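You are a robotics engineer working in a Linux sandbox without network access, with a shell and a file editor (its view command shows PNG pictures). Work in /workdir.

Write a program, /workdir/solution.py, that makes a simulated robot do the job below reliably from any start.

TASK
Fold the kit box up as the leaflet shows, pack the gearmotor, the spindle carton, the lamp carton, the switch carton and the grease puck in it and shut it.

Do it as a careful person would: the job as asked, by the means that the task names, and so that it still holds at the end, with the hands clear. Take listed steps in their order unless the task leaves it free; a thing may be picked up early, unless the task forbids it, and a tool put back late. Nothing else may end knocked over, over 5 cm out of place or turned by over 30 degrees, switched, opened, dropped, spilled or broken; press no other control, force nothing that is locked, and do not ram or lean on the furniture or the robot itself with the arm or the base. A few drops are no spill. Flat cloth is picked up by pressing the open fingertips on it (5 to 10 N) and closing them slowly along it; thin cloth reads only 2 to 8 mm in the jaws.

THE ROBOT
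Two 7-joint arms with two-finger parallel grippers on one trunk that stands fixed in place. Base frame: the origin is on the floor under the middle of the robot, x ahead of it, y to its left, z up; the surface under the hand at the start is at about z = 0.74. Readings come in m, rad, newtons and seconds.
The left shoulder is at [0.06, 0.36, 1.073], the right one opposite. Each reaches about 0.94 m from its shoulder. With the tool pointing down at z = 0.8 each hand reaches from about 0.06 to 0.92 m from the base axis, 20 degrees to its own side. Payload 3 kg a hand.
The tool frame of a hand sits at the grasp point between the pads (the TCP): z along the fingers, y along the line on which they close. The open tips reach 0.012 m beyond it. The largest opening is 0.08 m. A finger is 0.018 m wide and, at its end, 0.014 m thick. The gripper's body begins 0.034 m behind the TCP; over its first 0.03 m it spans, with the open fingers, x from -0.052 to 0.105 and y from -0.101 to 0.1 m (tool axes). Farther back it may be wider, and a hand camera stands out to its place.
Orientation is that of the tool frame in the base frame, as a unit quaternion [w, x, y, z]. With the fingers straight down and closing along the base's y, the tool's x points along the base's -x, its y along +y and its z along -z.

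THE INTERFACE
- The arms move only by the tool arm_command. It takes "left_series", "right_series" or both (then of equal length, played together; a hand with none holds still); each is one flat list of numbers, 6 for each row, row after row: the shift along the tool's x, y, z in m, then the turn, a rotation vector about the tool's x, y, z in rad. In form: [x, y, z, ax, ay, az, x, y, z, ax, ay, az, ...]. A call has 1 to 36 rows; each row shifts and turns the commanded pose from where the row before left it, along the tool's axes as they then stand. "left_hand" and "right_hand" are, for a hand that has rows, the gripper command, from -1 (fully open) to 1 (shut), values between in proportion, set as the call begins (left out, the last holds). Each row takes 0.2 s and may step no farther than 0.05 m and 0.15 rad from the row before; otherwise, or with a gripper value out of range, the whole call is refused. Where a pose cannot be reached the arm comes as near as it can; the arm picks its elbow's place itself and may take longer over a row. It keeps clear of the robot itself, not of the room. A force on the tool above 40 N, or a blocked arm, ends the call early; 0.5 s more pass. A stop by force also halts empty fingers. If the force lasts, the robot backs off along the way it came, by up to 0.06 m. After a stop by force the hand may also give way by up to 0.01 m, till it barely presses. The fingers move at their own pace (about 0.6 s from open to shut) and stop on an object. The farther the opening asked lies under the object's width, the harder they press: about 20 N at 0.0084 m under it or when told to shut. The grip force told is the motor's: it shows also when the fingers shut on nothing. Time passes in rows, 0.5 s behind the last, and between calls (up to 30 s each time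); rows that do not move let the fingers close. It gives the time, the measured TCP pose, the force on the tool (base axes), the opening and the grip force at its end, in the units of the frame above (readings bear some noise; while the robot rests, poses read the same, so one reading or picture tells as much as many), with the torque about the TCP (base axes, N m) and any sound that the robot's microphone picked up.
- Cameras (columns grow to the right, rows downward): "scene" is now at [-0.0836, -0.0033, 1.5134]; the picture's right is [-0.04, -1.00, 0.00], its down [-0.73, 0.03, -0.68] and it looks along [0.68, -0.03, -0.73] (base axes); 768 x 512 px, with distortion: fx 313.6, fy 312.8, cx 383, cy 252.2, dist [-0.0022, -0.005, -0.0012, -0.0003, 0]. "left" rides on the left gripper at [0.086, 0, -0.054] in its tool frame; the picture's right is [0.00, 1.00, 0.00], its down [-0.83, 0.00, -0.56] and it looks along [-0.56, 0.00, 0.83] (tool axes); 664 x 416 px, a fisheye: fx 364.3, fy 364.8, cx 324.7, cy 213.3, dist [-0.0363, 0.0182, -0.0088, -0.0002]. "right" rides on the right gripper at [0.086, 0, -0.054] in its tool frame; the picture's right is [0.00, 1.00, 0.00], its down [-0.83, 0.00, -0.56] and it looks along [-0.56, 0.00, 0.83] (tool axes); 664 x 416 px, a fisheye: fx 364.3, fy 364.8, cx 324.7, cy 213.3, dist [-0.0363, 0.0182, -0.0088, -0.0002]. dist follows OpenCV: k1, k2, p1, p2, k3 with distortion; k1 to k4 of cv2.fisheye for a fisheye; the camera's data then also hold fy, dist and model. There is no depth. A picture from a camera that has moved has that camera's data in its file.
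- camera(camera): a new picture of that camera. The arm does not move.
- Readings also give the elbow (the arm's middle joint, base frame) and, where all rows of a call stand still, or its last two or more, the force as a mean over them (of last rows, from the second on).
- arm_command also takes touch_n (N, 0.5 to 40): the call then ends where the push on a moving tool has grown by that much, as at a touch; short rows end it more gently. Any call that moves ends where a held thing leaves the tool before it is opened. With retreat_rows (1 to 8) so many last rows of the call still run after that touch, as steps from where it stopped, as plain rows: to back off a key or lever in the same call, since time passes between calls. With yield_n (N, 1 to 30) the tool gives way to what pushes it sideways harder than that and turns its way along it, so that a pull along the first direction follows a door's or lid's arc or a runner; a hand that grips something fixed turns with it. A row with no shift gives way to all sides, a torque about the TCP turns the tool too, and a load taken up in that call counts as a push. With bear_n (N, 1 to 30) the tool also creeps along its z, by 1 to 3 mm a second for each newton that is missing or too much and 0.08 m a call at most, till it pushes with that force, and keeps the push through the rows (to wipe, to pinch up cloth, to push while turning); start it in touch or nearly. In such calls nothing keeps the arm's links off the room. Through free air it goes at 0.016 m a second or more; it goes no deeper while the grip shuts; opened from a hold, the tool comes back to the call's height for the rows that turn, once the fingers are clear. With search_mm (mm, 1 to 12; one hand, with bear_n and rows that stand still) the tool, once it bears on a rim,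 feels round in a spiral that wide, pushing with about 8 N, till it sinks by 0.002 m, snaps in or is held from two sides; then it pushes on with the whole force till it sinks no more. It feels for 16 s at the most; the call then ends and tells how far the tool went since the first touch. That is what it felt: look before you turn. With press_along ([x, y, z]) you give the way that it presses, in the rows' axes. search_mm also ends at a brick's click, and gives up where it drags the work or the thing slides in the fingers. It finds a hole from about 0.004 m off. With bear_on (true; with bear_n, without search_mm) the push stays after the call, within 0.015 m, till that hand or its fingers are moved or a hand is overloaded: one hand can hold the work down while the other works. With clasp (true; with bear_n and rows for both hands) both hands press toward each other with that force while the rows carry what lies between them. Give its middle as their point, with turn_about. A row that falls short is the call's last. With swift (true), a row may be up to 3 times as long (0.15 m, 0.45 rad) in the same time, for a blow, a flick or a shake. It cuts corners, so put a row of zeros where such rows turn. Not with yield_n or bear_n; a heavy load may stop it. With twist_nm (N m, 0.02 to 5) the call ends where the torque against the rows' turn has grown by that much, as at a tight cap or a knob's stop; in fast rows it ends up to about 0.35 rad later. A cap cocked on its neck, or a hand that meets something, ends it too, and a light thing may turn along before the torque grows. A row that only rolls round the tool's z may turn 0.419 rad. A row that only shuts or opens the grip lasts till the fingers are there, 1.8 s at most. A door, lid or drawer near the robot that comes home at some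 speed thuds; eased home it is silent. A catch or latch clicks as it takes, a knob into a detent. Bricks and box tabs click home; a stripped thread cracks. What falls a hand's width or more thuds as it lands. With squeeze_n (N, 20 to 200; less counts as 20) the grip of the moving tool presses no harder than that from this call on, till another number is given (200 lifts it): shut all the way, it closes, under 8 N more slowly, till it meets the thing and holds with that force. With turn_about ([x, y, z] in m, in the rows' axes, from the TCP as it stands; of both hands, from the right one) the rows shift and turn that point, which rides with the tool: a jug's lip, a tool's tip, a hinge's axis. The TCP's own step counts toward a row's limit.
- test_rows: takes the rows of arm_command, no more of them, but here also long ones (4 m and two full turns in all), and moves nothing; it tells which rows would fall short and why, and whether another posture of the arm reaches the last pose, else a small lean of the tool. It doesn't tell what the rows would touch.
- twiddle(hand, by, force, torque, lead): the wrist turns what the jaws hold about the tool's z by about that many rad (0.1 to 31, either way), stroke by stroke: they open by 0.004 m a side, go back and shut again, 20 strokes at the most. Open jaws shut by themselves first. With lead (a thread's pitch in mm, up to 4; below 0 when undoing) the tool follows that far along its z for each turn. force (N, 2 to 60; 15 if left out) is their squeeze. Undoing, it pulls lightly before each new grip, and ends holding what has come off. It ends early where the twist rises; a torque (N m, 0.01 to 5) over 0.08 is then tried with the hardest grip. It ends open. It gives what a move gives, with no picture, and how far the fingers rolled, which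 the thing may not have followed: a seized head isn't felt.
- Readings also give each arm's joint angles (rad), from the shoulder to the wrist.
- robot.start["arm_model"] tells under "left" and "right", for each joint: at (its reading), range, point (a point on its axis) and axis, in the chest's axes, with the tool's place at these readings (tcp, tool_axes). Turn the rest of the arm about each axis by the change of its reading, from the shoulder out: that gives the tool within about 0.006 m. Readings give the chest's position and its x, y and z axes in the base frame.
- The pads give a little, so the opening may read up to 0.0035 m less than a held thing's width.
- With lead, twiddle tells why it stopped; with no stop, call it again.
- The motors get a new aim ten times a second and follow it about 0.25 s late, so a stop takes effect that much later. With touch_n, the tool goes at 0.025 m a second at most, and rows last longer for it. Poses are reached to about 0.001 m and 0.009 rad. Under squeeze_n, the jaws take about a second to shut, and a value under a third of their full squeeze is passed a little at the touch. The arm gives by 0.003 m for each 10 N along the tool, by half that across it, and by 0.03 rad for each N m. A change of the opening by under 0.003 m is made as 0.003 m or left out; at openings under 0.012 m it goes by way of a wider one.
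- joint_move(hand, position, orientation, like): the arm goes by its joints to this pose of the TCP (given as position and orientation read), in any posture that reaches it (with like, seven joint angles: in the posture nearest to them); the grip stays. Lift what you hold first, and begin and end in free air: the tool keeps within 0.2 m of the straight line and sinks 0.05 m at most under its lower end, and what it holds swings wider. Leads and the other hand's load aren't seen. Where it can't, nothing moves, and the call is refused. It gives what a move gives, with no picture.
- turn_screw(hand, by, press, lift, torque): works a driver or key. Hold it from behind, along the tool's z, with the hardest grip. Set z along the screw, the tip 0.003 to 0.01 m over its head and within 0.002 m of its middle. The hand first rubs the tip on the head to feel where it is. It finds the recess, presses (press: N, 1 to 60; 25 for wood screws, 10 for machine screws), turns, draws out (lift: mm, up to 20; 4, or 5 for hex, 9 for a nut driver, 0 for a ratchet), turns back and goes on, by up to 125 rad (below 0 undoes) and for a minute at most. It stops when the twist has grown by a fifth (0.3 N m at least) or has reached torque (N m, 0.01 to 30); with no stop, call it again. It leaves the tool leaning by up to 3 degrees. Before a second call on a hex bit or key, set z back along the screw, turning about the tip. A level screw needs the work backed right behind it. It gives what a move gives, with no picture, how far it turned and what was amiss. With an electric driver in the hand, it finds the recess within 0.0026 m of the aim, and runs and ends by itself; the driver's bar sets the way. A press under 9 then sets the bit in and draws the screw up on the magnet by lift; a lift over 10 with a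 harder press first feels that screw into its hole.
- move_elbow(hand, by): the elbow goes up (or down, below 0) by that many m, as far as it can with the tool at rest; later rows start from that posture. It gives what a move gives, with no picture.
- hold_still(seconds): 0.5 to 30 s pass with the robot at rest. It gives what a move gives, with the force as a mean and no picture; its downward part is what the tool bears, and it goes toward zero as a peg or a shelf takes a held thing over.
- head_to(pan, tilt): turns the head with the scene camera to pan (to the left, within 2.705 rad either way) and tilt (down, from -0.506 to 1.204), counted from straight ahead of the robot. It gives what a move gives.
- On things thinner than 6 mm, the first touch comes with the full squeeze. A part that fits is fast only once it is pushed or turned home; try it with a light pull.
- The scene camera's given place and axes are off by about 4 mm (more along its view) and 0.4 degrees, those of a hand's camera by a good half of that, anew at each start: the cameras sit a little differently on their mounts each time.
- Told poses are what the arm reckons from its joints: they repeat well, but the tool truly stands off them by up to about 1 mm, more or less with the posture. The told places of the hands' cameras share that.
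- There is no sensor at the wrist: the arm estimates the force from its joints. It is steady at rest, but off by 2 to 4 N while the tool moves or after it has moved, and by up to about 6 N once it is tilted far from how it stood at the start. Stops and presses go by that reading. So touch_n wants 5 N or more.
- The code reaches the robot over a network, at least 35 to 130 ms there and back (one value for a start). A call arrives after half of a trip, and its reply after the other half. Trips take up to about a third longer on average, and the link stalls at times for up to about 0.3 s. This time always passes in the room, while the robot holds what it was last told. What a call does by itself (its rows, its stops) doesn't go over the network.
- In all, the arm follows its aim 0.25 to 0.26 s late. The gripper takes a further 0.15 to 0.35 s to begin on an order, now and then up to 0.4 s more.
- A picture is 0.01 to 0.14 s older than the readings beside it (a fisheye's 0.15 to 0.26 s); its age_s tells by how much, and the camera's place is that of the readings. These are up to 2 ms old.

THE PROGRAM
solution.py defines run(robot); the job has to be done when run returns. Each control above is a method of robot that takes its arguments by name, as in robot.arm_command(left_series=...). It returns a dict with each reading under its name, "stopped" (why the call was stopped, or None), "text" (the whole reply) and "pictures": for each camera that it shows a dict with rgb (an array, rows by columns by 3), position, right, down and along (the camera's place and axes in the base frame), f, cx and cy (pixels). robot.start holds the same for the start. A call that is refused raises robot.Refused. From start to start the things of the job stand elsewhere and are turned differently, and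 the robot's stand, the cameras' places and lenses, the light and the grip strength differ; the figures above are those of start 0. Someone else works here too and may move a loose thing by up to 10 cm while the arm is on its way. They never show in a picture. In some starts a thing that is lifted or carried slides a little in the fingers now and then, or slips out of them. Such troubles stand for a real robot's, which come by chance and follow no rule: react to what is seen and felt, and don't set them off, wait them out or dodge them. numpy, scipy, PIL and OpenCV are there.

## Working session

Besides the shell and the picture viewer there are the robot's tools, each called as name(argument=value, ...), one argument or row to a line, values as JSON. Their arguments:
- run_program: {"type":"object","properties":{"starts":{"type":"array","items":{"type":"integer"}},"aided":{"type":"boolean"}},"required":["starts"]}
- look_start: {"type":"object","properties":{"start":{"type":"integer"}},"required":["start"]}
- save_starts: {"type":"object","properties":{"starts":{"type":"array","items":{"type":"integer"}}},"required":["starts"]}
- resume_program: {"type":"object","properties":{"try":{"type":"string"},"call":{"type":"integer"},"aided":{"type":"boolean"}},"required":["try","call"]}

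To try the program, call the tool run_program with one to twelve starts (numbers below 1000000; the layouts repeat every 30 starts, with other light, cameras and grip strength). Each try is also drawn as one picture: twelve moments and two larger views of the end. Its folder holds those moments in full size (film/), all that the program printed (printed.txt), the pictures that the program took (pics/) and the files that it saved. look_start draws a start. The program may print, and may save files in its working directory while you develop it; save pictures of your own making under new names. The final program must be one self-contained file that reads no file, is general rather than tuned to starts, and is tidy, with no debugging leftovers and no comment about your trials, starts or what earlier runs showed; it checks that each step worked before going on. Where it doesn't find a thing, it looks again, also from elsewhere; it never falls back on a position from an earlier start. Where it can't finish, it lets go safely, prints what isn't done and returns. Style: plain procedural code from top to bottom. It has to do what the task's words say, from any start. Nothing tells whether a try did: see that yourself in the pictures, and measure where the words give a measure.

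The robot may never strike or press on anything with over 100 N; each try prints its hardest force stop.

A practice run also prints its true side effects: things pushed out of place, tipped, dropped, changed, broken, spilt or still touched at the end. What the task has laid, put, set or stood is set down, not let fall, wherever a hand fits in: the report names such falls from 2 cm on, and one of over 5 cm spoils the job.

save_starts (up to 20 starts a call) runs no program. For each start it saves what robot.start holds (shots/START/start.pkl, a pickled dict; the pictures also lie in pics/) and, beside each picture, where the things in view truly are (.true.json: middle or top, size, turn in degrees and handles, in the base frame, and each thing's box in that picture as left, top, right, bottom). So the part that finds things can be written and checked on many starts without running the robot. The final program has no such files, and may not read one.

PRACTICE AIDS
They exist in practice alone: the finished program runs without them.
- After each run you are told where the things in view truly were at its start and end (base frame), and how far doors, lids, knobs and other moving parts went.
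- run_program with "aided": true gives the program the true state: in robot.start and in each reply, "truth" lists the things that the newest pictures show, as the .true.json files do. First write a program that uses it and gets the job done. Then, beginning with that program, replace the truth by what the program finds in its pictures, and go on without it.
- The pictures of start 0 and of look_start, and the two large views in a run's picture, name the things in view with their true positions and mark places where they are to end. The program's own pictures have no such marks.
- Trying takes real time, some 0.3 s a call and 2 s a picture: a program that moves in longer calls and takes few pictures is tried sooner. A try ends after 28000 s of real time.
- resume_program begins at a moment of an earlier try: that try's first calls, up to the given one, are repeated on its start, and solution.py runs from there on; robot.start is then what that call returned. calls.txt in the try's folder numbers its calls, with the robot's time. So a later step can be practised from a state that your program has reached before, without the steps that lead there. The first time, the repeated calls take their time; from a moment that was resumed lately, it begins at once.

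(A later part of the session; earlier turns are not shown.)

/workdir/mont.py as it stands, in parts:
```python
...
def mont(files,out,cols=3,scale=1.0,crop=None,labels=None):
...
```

```bash
cd /workdir; ls; wc -l *.py
```

```text
cam.py
e1.py
e2.py
e3.py
e4.py
geo.py
last.sh
lib.py
mk.sh
mont.py
pics
runs
shots
solution.py
start0
steps.py
t1.py
t2.py
tab.py
v
   22 cam.py
   25 e1.py
   18 e2.py
    4 e3.py
   24 e4.py
   14 geo.py
  124 lib.py
   15 mont.py
  203 solution.py
   55 steps.py
   15 t1.py
   10 t2.py
   12 tab.py
  541 total
```

```bash
cd /workdir; cat lib.py; cat steps.py; cat e4.py; cat cam.py; cat mont.py; cat last.sh mk.sh
```

```text
import numpy as np, pickle, json
from scipy.spatial.transform import Rotation as Rot
from PIL import Image
np.set_printoptions(precision=4,suppress=True,linewidth=200)
S={}
HANDS=('left','right')
LOG=open('log.txt','w')
JL=open('joints.txt','w')
def log(*a):
    print(*a,file=LOG,flush=True)
def Rx(a): return Rot.from_euler('x',a,degrees=True).as_matrix()
def Ry(a): return Rot.from_euler('y',a,degrees=True).as_matrix()
def Rz(a): return Rot.from_euler('z',a,degrees=True).as_matrix()
DOWN=np.diag([-1.,1,-1])
def sin(a): return np.sin(np.radians(a))
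def cos(a): return np.cos(np.radians(a))
def meas(h):
    r=S['r']; q=r[h+'_orientation']
    return np.array(r[h+'_position'],float), Rot.from_quat([q[1],q[2],q[3],q[0]]).as_matrix()
def init(robot):
    S['robot']=robot; S['r']=robot.start; S['cmd']={h:meas(h) for h in HANDS}
    S['T']={}; S['n']=0; truth(robot.start)
    S['B']=(np.zeros(3),np.eye(3))
def truth(r):
    for t in r.get('truth') or []: S['T'][t['name']]=t
def setbox(x,y,yaw):
    flip=cos(yaw)<0
    S['B']=(np.array([x,y,0.74]),Rz(yaw)@np.diag([-1. if flip else 1,1,1])); S['flip']=flip
    S['F'],S['L']=('left','right') if flip else ('right','left')
def boxframe():
    b=S['T']['kit box']; setbox(b['centre'][0],b['centre'][1],b['yaw']); log('boxframe',b['centre'],b['yaw'])
def W(p,R=None):
    o,B=S['B']; P=o+B@(np.array(p,float)/1000)
    return P if R is None else (P,B@R@np.diag([1,np.linalg.det(B),1]))
def toB(P):
    o,B=S['B']; return B.T@(np.array(P)-o)*1000
def ori(yaw,lx=0,ly=0): return Ry(lx)@Rx(-ly)@Rz(yaw)@DOWN
def yaw_of(h,R):
    y=R[:,1]; a=np.degrees(np.arctan2(-y[0],y[1]))
    return (a+120)%360-120 if h=='right' else (a+240)%360-240
def via(h,a,b):
    ya,yb=yaw_of(h,a[1]),yaw_of(h,b[1])
    return ((a[0]+b[0])/2,Rz((ya+yb)/2)@DOWN) if abs(ya-yb)>100 else blend(a,b,0.5)
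def travel(zs=110,**k):
    goal={h:k.pop(h) for h in HANDS if h in k}; ways={}
    for h,b in goal.items():
        a=S['cmd'][h]; z=0.74+zs/1000
        a1=(np.r_[a[0][:2],max(a[0][2],z)],a[1]); b1=(np.r_[b[0][:2],max(b[0][2],z)],b[1])
        ways[h]=[a1,via(h,a1,b1),b1,b]
    return move(**ways,**k)
def blend(a,b,t):
    rv=Rot.from_matrix(a[1].T@b[1]).as_rotvec()
    return (a[0]+(b[0]-a[0])*t,a[1]@Rot.from_rotvec(rv*t).as_matrix())
def nsteps(a,b,step,rstep):
    return int(max(1,np.ceil(np.linalg.norm(b[0]-a[0])/step-1e-6),np.ceil(Rot.from_matrix(a[1].T@b[1]).magnitude()/rstep-1e-6)))
def plan(start,ways,step,rstep):
    n=max(len(w) for w in ways.values()); a=dict(start); P={h:[] for h in ways}
    for i in range(n):
        b={h:w[min(i,len(w)-1)] for h,w in ways.items()}
        k=max(nsteps(a[h],b[h],step,rstep) for h in ways)
        for h in ways: P[h]+=[blend(a[h],b[h],(j+1)/k) for j in range(k)]
        a=b
    return P
def rows(a,path):
    out=[]
    for b in path:
        out+=list(a[1].T@(b[0]-a[0]))+list(Rot.from_matrix(a[1].T@b[1]).as_rotvec()); a=b
    return [float(x) for x in out]
def report(tag,hs):
    r=S['r']; print(json.dumps([S['n'],tag,r['left_joint angles'],r['right_joint angles'],'other arm' in r['text'],r['left_width'],r['right_width']],default=lambda a:a.tolist()),file=JL,flush=True)
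    s=f"[{S['n']}] {tag} t={r['time']:.1f}"
    for h in hs:
        p,R=meas(h); c=S['cmd'][h]
        s+=f" {h[0]}: p={np.round(toB(p),1)} e={np.round(S['B'][1].T@(p-c[0])*1e3,1)} a={np.degrees(Rot.from_matrix(R@c[1].T).magnitude()):.1f} F={np.round(S['B'][1].T@np.array(r[h+'_ft_force'])).astype(int)} w={r[h+'_width']*1e3:.1f}"
    if r['stopped']: s+=' STOP '+str(r['stopped'])[:90]
    extra=[l for l in r['text'].split('\n') if not l.startswith(('time','left_','right_','chest','head','left joints','right joints','truth','pictures','stop'))]
    log(s,' '.join(extra)[:300])
def move(left=None,right=None,step=0.04,rstep=0.13,tag='',retry=3,**k):
    import re
    ways={h:(w if isinstance(w,list) else [w]) for h,w in (('left',left),('right',right)) if w is not None}
    P=plan(S['cmd'],ways,step,rstep)
    while len(next(iter(P.values()))):
        old=dict(S['cmd'])
        S['r']=S['robot'].arm_command(**{h+'_series':rows(S['cmd'][h],P[h][:36]) for h in P},**k); S['n']+=1; truth(S['r'])
        for h in P: S['cmd'][h]=P[h][:36][-1]
        report(tag,P)
        if S['r']['stopped']:
            for h in HANDS: S['cmd'][h]=meas(h)
            if retry==0 or 'touch_n' in k: break
            retry-=1
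            m=re.search(r'row (\d+)',S['r']['stopped']); i=max(0,int(m.group(1))-3) if m else 0
            ways={h:(P[h][i:] if h in P else [old[h]]) for h in HANDS}
            P=plan(S['cmd'],ways,min(step,0.01),rstep); continue
        if 'bear_n' in k or 'yield_n' in k:
            for h in P: S['cmd'][h]=meas(h)
        if 'out of reach' in S['r']['text']:
            log('SHORT')
            for h in P: S['cmd'][h]=meas(h)
            break
        P={h:P[h][36:] for h in P}
    return S['r']
def test(left=None,right=None,step=0.01,rstep=0.13):
    ways={h:(w if isinstance(w,list) else [w]) for h,w in (('left',left),('right',right)) if w is not None}
    P=plan(S['cmd'],ways,step,rstep)
    r=S['robot'].test_rows(**{h+'_series':rows(S['cmd'][h],P[h]) for h in P}); S['n']+=1
    return r,P
def pic(c,name=None):
    r=S['robot'].camera(camera=c); S['n']+=1; truth(r); p=r['pictures'][c]
    if name:
        Image.fromarray(p['rgb']).save(name+'.png')
        json.dump({k:(v.tolist() if hasattr(v,'tolist') else v) for k,v in p.items() if k!='rgb'},open(name+'.json','w'))
    tr=r.get('truth') or []
    log(f"[{S['n']}] pic {c} {name}:",', '.join(f"{short(t['name'])}={t['now']:.0f}" for t in tr if 'now' in t and abs(t['now'])>0.4),*[f"box {np.round(toB(t['centre']),1)} yaw {t['yaw']} tilt {t['tilt']}" for t in tr if t['name']=='kit box'])
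    return p
def short(n): return ''.join(w[0] for w in n.split()[2:]).upper()
def still(h,n=1,tag='still',**k):
    return move(**{h:[S['cmd'][h]]*n},tag=tag,**k)
def lookat(cam,target):
    cam=W(cam); al=W(target)-cam; al/=np.linalg.norm(al)
    right=-np.cross(al,(0,0,1)); right/=np.linalg.norm(right); down=np.cross(al,right)
    C=np.array([[0,1,0],[-0.8258,0,-0.564],[-0.564,0,0.8258]]).T
    R=np.array([right,down,al]).T@C.T
    u,_,v=np.linalg.svd(R);R=u@v
    return cam-R@np.array([0.086,0,-0.054]),R
def tip(out,across,z,d,yaw,lean=0):
    """pose with the finger's leading bottom edge (x-face) at out along direction d (deg), leaning outward"""
    u=np.array([cos(d),sin(d),0]); v=np.array([-sin(d),cos(d),0])
    R=Rot.from_rotvec(np.radians(lean)*v).as_matrix()@ori(yaw)
    x=R[:,0]*(-1 if R[:,0]@u>0 else 1)
    a=np.array([0,across,0]) if abs(u[0])>0.5 else np.array([across,0,0])
    return W(u*out+a+np.array([0,0,z])-9*x-12*R[:,2],R)
def tipnow(h,d):
    p,R=meas(h); B=S['B'][1]; u=B@np.array([cos(d),sin(d),0]); x=R[:,0]*(-1 if R[:,0]@u>0 else 1)
    q=toB(p+0.009*x+0.012*R[:,2]); return q[0]*cos(d)+q[1]*sin(d),q[2]
def outyaw(h,d):
    y=(d-180)%360
    return (y if y<=200 else y-360) if h==S['F'] else (y-360 if y>=160 else y)
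def lift_edge(p,h,d,hinge,L,across,hp,hR,to=65,lean=-6):
    yaw=outyaw(p,d); u=np.array([cos(d),sin(d),0])
    zh=3+12*-hR[2,2]+9*abs(hR[2,0])
    def hold(s,z): return W(np.array([hp[0],hp[1],z])+u*s,hR)
    P=lambda o,z,l=lean: tip(o,across,z,d,yaw,l)
    e=hinge+L
    travel(**{p:P(e+5,8),h:hold(0,zh+6)},**{p+'_hand':1,h+'_hand':-1})
    move(**{p:P(e+5,-1.2),h:hold(0,zh-8.5)},step=0.003,tag='hold')
    z0=tipnow(p,d)[1]; zc=z0+0.7
    move(**{p:[P(e+5,zc+1),P(e+4,zc),P(e-2,zc)],h:[hold(0,zh-8.5),hold(0,zh-8.5),hold(3,zh-8.5)]},step=0.003,tag='catch')
    zc-=tipnow(p,d)[1]-z0-0.4
    move(**{p:P(e-6,zc),h:hold(7,zh-8.5)},step=0.003,tag='catch')
    o,z=tipnow(p,d); dz=zc-z-(z-z0-0.4); log('edge',o-e,'z0',z0,'z',z,'dz',dz)
    def T(th):
        R=np.interp(th,[30,60],[6,4.5]); T=np.interp(th,[0,10],[0,2.6])
        return P(o-L+(L-R)*cos(th)-T*sin(th),z0+0.4+dz+(L-R)*sin(th)+T*cos(th),lean*max(0,1-th/50))
    move(**{p:[T(a) for a in range(0,to+1,5)]},step=0.005,tag='lift')
    pic(p)
    move(**{p:[P(o-L+(L+8)*cos(to),(L+8)*sin(to),0),P(o-L+(L+8)*cos(to),70,0)]},step=0.01,tag='back')
    move(**{h:[hold(0,zh+5),hold(0,70)]},step=0.01); pic(p); pic(h)
def overfold(far,near,hinge,L,y,to,th0=28):
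    D={far:(0,0),near:(180,25)}
    def P(h,o,z): return tip(o,y,z,D[h][0],outyaw(h,D[h][0]),D[h][1])
    def U(h,th):
        tilt=D[h][1]
        if th<90-tilt: o,z=hinge+L*cos(th)+1.5*sin(th)-10*sin(tilt),1.5+L*sin(th)-1.5*cos(th)-10*cos(tilt)
        else: o,z=hinge+(L-10)*cos(th)+1.5*sin(th),1.5+(L-10)*sin(th)-1.5*cos(th)
        T=np.interp(th,[th0,60],[0,2.5]); R=np.interp(th,[th0,45,110,140],[-5,3,3,1])
        return P(h,o-T*sin(th)-R*cos(th),z+T*cos(th)-R*sin(th))
    travel(**{h:P(h,hinge+L+6,12) for h in D},left_hand=1,right_hand=1)
    last=th0
    for th in (60,90,120,to):
        move(**{h:[U(h,a) for a in list(range(last,th,5))+[th]] for h in D},step=0.006,tag=f'over{th}'); last=th
        pic('left'); pic('right')
    S['robot'].hold_still(seconds=5); S['n']+=1
    move(**{h:[U(h,a) for a in range(to,99,-10)]+[P(h,hinge+25,42),P(h,hinge+30,60)] for h in D},step=0.01,tag='back')
    pic('left'); pic('right')
def sides():
    F,L=S['F'],S['L']
    lift_edge(F,L,0,96.5,48,0,(-35,0),ori(0,-12)); boxframe()
    lift_edge(L,F,180,96.5,48,0,(35,0),ori(180,12)); boxframe()
    overfold(F,L,96.5,48,0,141)
def run(robot):
    init(robot); setbox(0.58,0,0)
    rng=np.random.default_rng(1)
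    Z=130
    C=[]
    for far in ('left','right'):
        for (yf,yn,ly,lx,dy) in ((180,0,0,0,0),(180,0,15,0,0),(180,0,15,15,40),(0,0,15,10,60),(90,90,15,0,0),(90,90,20,0,60),(180,0,25,20,80)):
            C.append((far,yf,yn,ly,lx,dy))
    for far,yf,yn,ly,lx,dy in C:
        near='left' if far=='right' else 'right'; sg={'left':1,'right':-1}
        Rf=ori(-sg[far]*yf,0,sg[far]*ly); Rn=ori(-sg[near]*yn,-lx,sg[near]*ly)
        move(**{h:(S['cmd'][h][0]+[0,sg[h]*0.10,0],S['cmd'][h][1]) for h in HANDS},tag='apart')
        travel(**{far:W([130,sg[far]*130,Z],Rf),near:W([-170,sg[near]*130,Z],Rn)},tag='pre')
        move(**{far:W([130,sg[far]*dy/2,Z],Rf),near:W([-170,sg[near]*dy/2,Z],Rn)},tag='set')
        r=move(**{near:W([70,sg[near]*dy/2,Z],Rn)},step=0.0076,retry=0,tag=f'probe {far} {yf} {yn} {ly} {lx} {dy}')
        S['cmd'][near]=meas(near)
        move(**{near:W([-170,sg[near]*dy/2,Z],Rn)},tag='ret')
    for yl,yr,ly,dx in ((0,0,0,0),(-90,90,0,0),(-90,90,20,0),(0,90,15,0),(0,0,20,0),(0,0,20,100),(-90,90,20,100),(90,-90,20,0),(0,90,25,80)):
        RL=ori(yl,0,ly); RR=ori(yr,0,-ly)
        move(**{h:(S['cmd'][h][0]+[0,sg[h]*0.12,0],S['cmd'][h][1]) for h in HANDS},tag='apart')
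        travel(left=W([dx/2,290,Z],RL),right=W([-dx/2,-100,Z],RR),tag='pre')
        move(right=W([-dx/2,0,Z],RR),tag='set')
        move(left=W([dx/2,20,Z],RL),step=0.0076,retry=0,tag=f'probe y {yl} {yr} {ly} {dx}')
        S['cmd']['left']=meas('left')
import numpy as np, json, cv2
from PIL import Image
def load(f):
    c=json.load(open(f[:-4]+'.json')); c['rgb']=np.array(Image.open(f).convert('RGB')); return c
def project(c,P):
    P=np.asarray(P,float); d=P-np.array(c['position'])
    x=d@np.array(c['right']);y=d@np.array(c['down']);z=d@np.array(c['along'])
    k=c['dist']
    if c['model']=='fisheye':
        r=np.hypot(x,y)+1e-12; t=np.arctan2(r,z); t2=t*t
        td=t*(1+t2*(k[0]+t2*(k[1]+t2*(k[2]+t2*k[3])))); td=np.where(t>1.3,10,td)
        u=x/r*td;v=y/r*td
    else:
        x=x/z;y=y/z;r2=x*x+y*y;g=1+r2*(k[0]+r2*(k[1]+r2*k[4]))
        u=x*g+2*k[2]*x*y+k[3]*(r2+2*x*x); v=y*g+k[2]*(r2+2*y*y)+2*k[3]*x*y
    return np.stack([u*c['f']+c['cx'],v*c['fy']+c['cy']],-1)
def rect(c,org,yaw,xr,yr,res,z):
    a=np.radians(yaw); xs=np.arange(xr[0],xr[1],res); ys=np.arange(yr[0],yr[1],res)
    Y,X=np.meshgrid(ys,xs)
    P=np.stack([org[0]+X*np.cos(a)-Y*np.sin(a),org[1]+X*np.sin(a)+Y*np.cos(a),np.full_like(X,z)],-1)
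    uv=project(c,P).astype(np.float32)
    return cv2.remap(c['rgb'],uv[...,0],uv[...,1],cv2.INTER_CUBIC)
import sys
from PIL import Image, ImageDraw
def mont(files,out,cols=3,scale=1.0,crop=None,labels=None):
    ims=[Image.open(f).convert('RGB') for f in files]
    if crop: ims=[i.crop(crop) for i in ims]
    ims=[i.resize((int(i.width*scale),int(i.height*scale)),Image.LANCZOS) for i in ims]
    w=max(i.width for i in ims);h=max(i.height for i in ims)
    rows=(len(ims)+cols-1)//cols
    M=Image.new('RGB',(w*cols,h*rows))
    for k,i in enumerate(ims):
        d=ImageDraw.Draw(i); d.text((3,3),(labels[k] if labels else files[k][-28:]),fill=(255,0,0))
        M.paste(i,((k%cols)*w,(k//cols)*h))
    M.save(out)
if __name__=='__main__':
    mont(sys.argv[4:],sys.argv[1],int(sys.argv[2]),float(sys.argv[3]))
#!/bin/bash
ls -d runs/* | sort | tail -1
#!/bin/sh
cat lib.py steps.py $1 > solution.py
```

```bash
cd /workdir; ls runs; ls runs/025_start4 runs/025_start4/pics | head -80; ls v; cat shots/4/pics/000_scene.true.json | head -c 6000
```

```text
002_start1
004_start1
005_start4
006_start4
007_start4
008_start4
009_start4
010_start4
011_start4
012_start4
013_start4
014_start4
015_start4
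016_start4
017_start4
018_start4
019_start4
020_start4
021_start4
022_start4
023_start4
024_start4
025_start4
026_start4
027_start4
028_start4
029_start4
runs/025_start4:
b135.json
b135.png
b145.json
b145.png
b155.json
b155.png
b165.json
b165.png
b172.json
b172.png
c135.json
c135.png
c145.json
c145.png
c155.json
c155.png
c165.json
c165.png
c172.json
c172.png
calls.txt
film
film.png
log.txt
pics
printed.txt
solution.py

runs/025_start4/pics:
051_right.json
051_right.png
053_right.json
053_right.png
056_right.json
056_right.png
058_right.json
058_right.png
063_right.json
063_right.png
065_right.json
065_right.png
070_right.json
070_right.png
072_right.json
072_right.png
075_right.json
075_right.png
077_right.json
077_right.png
080_right.json
080_right.png
082_right.json
082_right.png
085_right.json
085_right.png
087_right.json
087_right.png
090_right.json
090_right.png
092_right.json
092_right.png
095_right.json
095_right.png
a.png
b.png
r003_right.png
r010_right.png
r013_right.png
{"time_s": 0.0, "things": [{"name": "kit box", "centre": [0.568, -0.111, 0.741], "size": [0.193, 0.203, 0.003], "yaw": 3.0, "tilt": 0, "foot_top_z": [0.74, 0.743], "box": [377, 237, 461, 296]}, {"name": "gearmotor", "centre": [0.458, 0.394, 0.756], "size": [0.066, 0.05, 0.033], "yaw": -148.0, "tilt": 0, "foot_top_z": [0.74, 0.773], "box": [207, 289, 231, 311]}, {"name": "kit box inside", "top": [0.568, -0.11, 0.743], "size": [0.166, 0.166], "yaw": 3.0}, {"name": "spindle carton", "centre": [0.526, -0.386, 0.757], "size": [0.054, 0.054, 0.034], "yaw": -97.0, "tilt": 0, "foot_top_z": [0.74, 0.774], "box": [509, 258, 536, 282]}, {"name": "lamp carton", "centre": [0.575, -0.473, 0.756], "size": [0.068, 0.032, 0.032], "yaw": -122.0, "tilt": 0, "foot_top_z": [0.74, 0.772], "box": [533, 244, 565, 268]},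 {"name": "switch carton", "centre": [0.801, -0.406, 0.751], "size": [0.054, 0.034, 0.022], "yaw": 125.0, "tilt": 0, "foot_top_z": [0.74, 0.762], "box": [493, 200, 512, 213]}, {"name": "grease puck", "centre": [0.662, 0.34, 0.755], "size": [0.042, 0.042, 0.03], "yaw": 50.0, "tilt": 0, "foot_top_z": [0.74, 0.77], "box": [247, 231, 264, 249]}, {"name": "kit box left front ear", "centre": [0.453, -0.244, 0.741], "handles": [[0.464, -0.267, 0.741]], "moves": "turns", "axis": [-1.0, -0.05, 0.0], "pivot": [0.451, -0.215, 0.741], "now": -0.0, "shut_open": [90.0, 0.0], "box": [460, 290, 487, 306]}, {"name": "kit box inner wall", "centre": [0.576, -0.291, 0.741], "handles": [[0.577, -0.307, 0.741]], "moves": "turns", "axis": [-1.0, -0.05, 0.0], "pivot": [0.575, -0.268, 0.741], "now": 0.0, "shut_open": [90.0, 0.0], "box": [465, 236, 499, 288]}, {"name": "kit box wall top", "centre": [0.575, -0.264, 0.741], "moves": "turns", "axis": [-1.0, -0.05, 0.0], "pivot": [0.575, -0.261, 0.741], "now": 0.0, "shut_open": [90.0, 0.0], "box": [464, 237, 481, 288]}, {"name": "kit box front wall", "centre": [0.574, -0.237, 0.741], "moves": "turns", "axis": [-1.0, -0.05, 0.0], "pivot": [0.572, -0.213, 0.741], "now": -0.0, "shut_open": [90.0, 0.0], "box": [447, 236, 480, 291]}, {"name": "kit box left back ear", "centre": [0.441, 0.008, 0.741], "handles": [[0.45, 0.029, 0.741]], "moves": "turns", "axis": [1.0, 0.05, 0.0], "pivot": [0.442, -0.019, 0.741], "now": 0.0, "shut_open": [90.0, 0.0], "box": [362, 297, 385, 312]}, {"name": "kit box left lid wing", "centre": [0.445, 0.133, 0.741], "handles": [[0.431, 0.143, 0.741]], "moves": "turns", "axis": [-0.05, 1.0, 0.0], "pivot": [0.464, 0.13, 0.741], "now": 0.0, "shut_open": [90.0, 0.0], "box": [290, 295, 361, 313]}, {"name": "kit box left side", "centre":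 [0.447, -0.117, 0.741], "moves": "turns", "axis": [-0.05, 1.0, 0.0], "pivot": [0.471, -0.116, 0.741], "now": 0.0, "shut_open": [90.0, 0.0], "box": [383, 291, 465, 312]}, {"name": "kit box back wall", "centre": [0.562, 0.014, 0.741], "moves": "turns", "axis": [1.0, 0.05, 0.0], "pivot": [0.563, -0.01, 0.741], "now": -0.0, "shut_open": [90.0, 0.0], "box": [360, 241, 382, 298]}, {"name": "kit box lid", "centre": [0.556, 0.135, 0.741], "moves": "turns", "axis": [1.0, 0.05, 0.0], "pivot": [0.561, 0.038, 0.741], "now": 0.0, "shut_open": [90.0, 0.0], "box": [286, 243, 363, 301]}]}
```

View /workdir/start0/pics/000_scene.png

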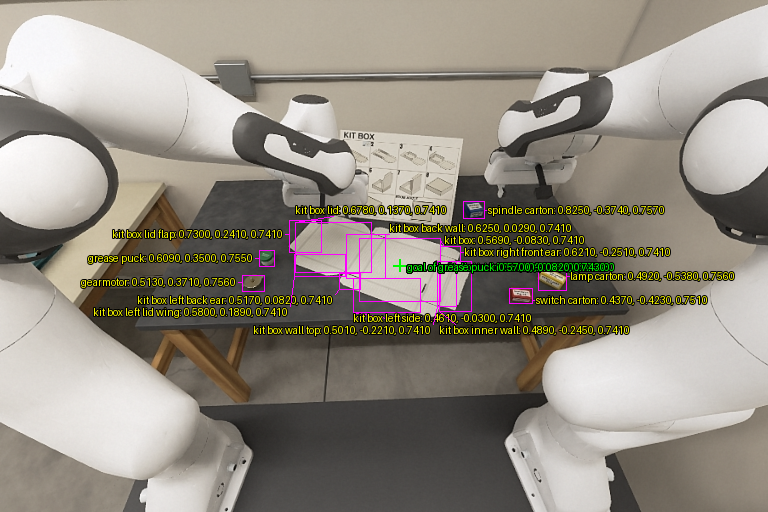

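```bash
cd /workdir; ls -la v pics; ls runs/002_start1 runs/004_start1 runs/005_start4
```

```text
pics:
total 8
drwxr-xr-x 2 agent agent 4096 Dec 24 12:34 .
drwxr-xr-x 7 agent agent 4096 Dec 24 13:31 ..

v:
total 4368
drwxr-xr-x 2 agent agent    4096 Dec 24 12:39 .
drwxr-xr-x 7 agent agent    4096 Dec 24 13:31 ..
-rw-r--r-- 1 agent agent 1304436 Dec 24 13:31 a.png
-rw-r--r-- 1 agent agent 1923362 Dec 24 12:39 b.png
-rw-r--r-- 1 agent agent  406795 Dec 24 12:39 r003_right.png
-rw-r--r-- 1 agent agent  411472 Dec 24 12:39 r010_right.png
-rw-r--r-- 1 agent agent  409515 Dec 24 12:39 r013_right.png
runs/002_start1:
pics

runs/004_start1:
calls.txt
film
film.png
pics
printed.txt
solution.py

runs/005_start4:
calls.txt
film
film.png
h1.json
h1.png
h2.json
h2.png
h3.json
h3.png
h4.json
h4.png
h5.json
h5.png
log.txt
pics
printed.txt
solution.py
```

```bash
cd /workdir; ls runs/002_start1/pics runs/004_start1/pics; python3 -c "
from mont import mont
import glob
f=sorted(glob.glob('runs/004_start1/pics/*.png'))
print(f)
mont(f[:8],'v/a.png',2,1.0)
"
```

```text
runs/002_start1/pics:
000_left.json
000_left.png
000_right.json
000_right.png
000_scene.json
000_scene.png

runs/004_start1/pics:
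000_left.json
000_left.png
000_right.json
000_right.png
000_scene.json
000_scene.png
003_right.json
003_right.png
006_right.json
006_right.png
008_right.json
008_right.png
010_right.json
010_right.png
013_right.json
013_right.png
015_right.json
015_right.png
018_right.json
018_right.png
019_scene.json
019_scene.png
['runs/004_start1/pics/000_left.png', 'runs/004_start1/pics/000_right.png', 'runs/004_start1/pics/000_scene.png', 'runs/004_start1/pics/003_right.png', 'runs/004_start1/pics/006_right.png', 'runs/004_start1/pics/008_right.png', 'runs/004_start1/pics/010_right.png', 'runs/004_start1/pics/013_right.png', 'runs/004_start1/pics/015_right.png', 'runs/004_start1/pics/018_right.png', 'runs/004_start1/pics/019_scene.png']
```

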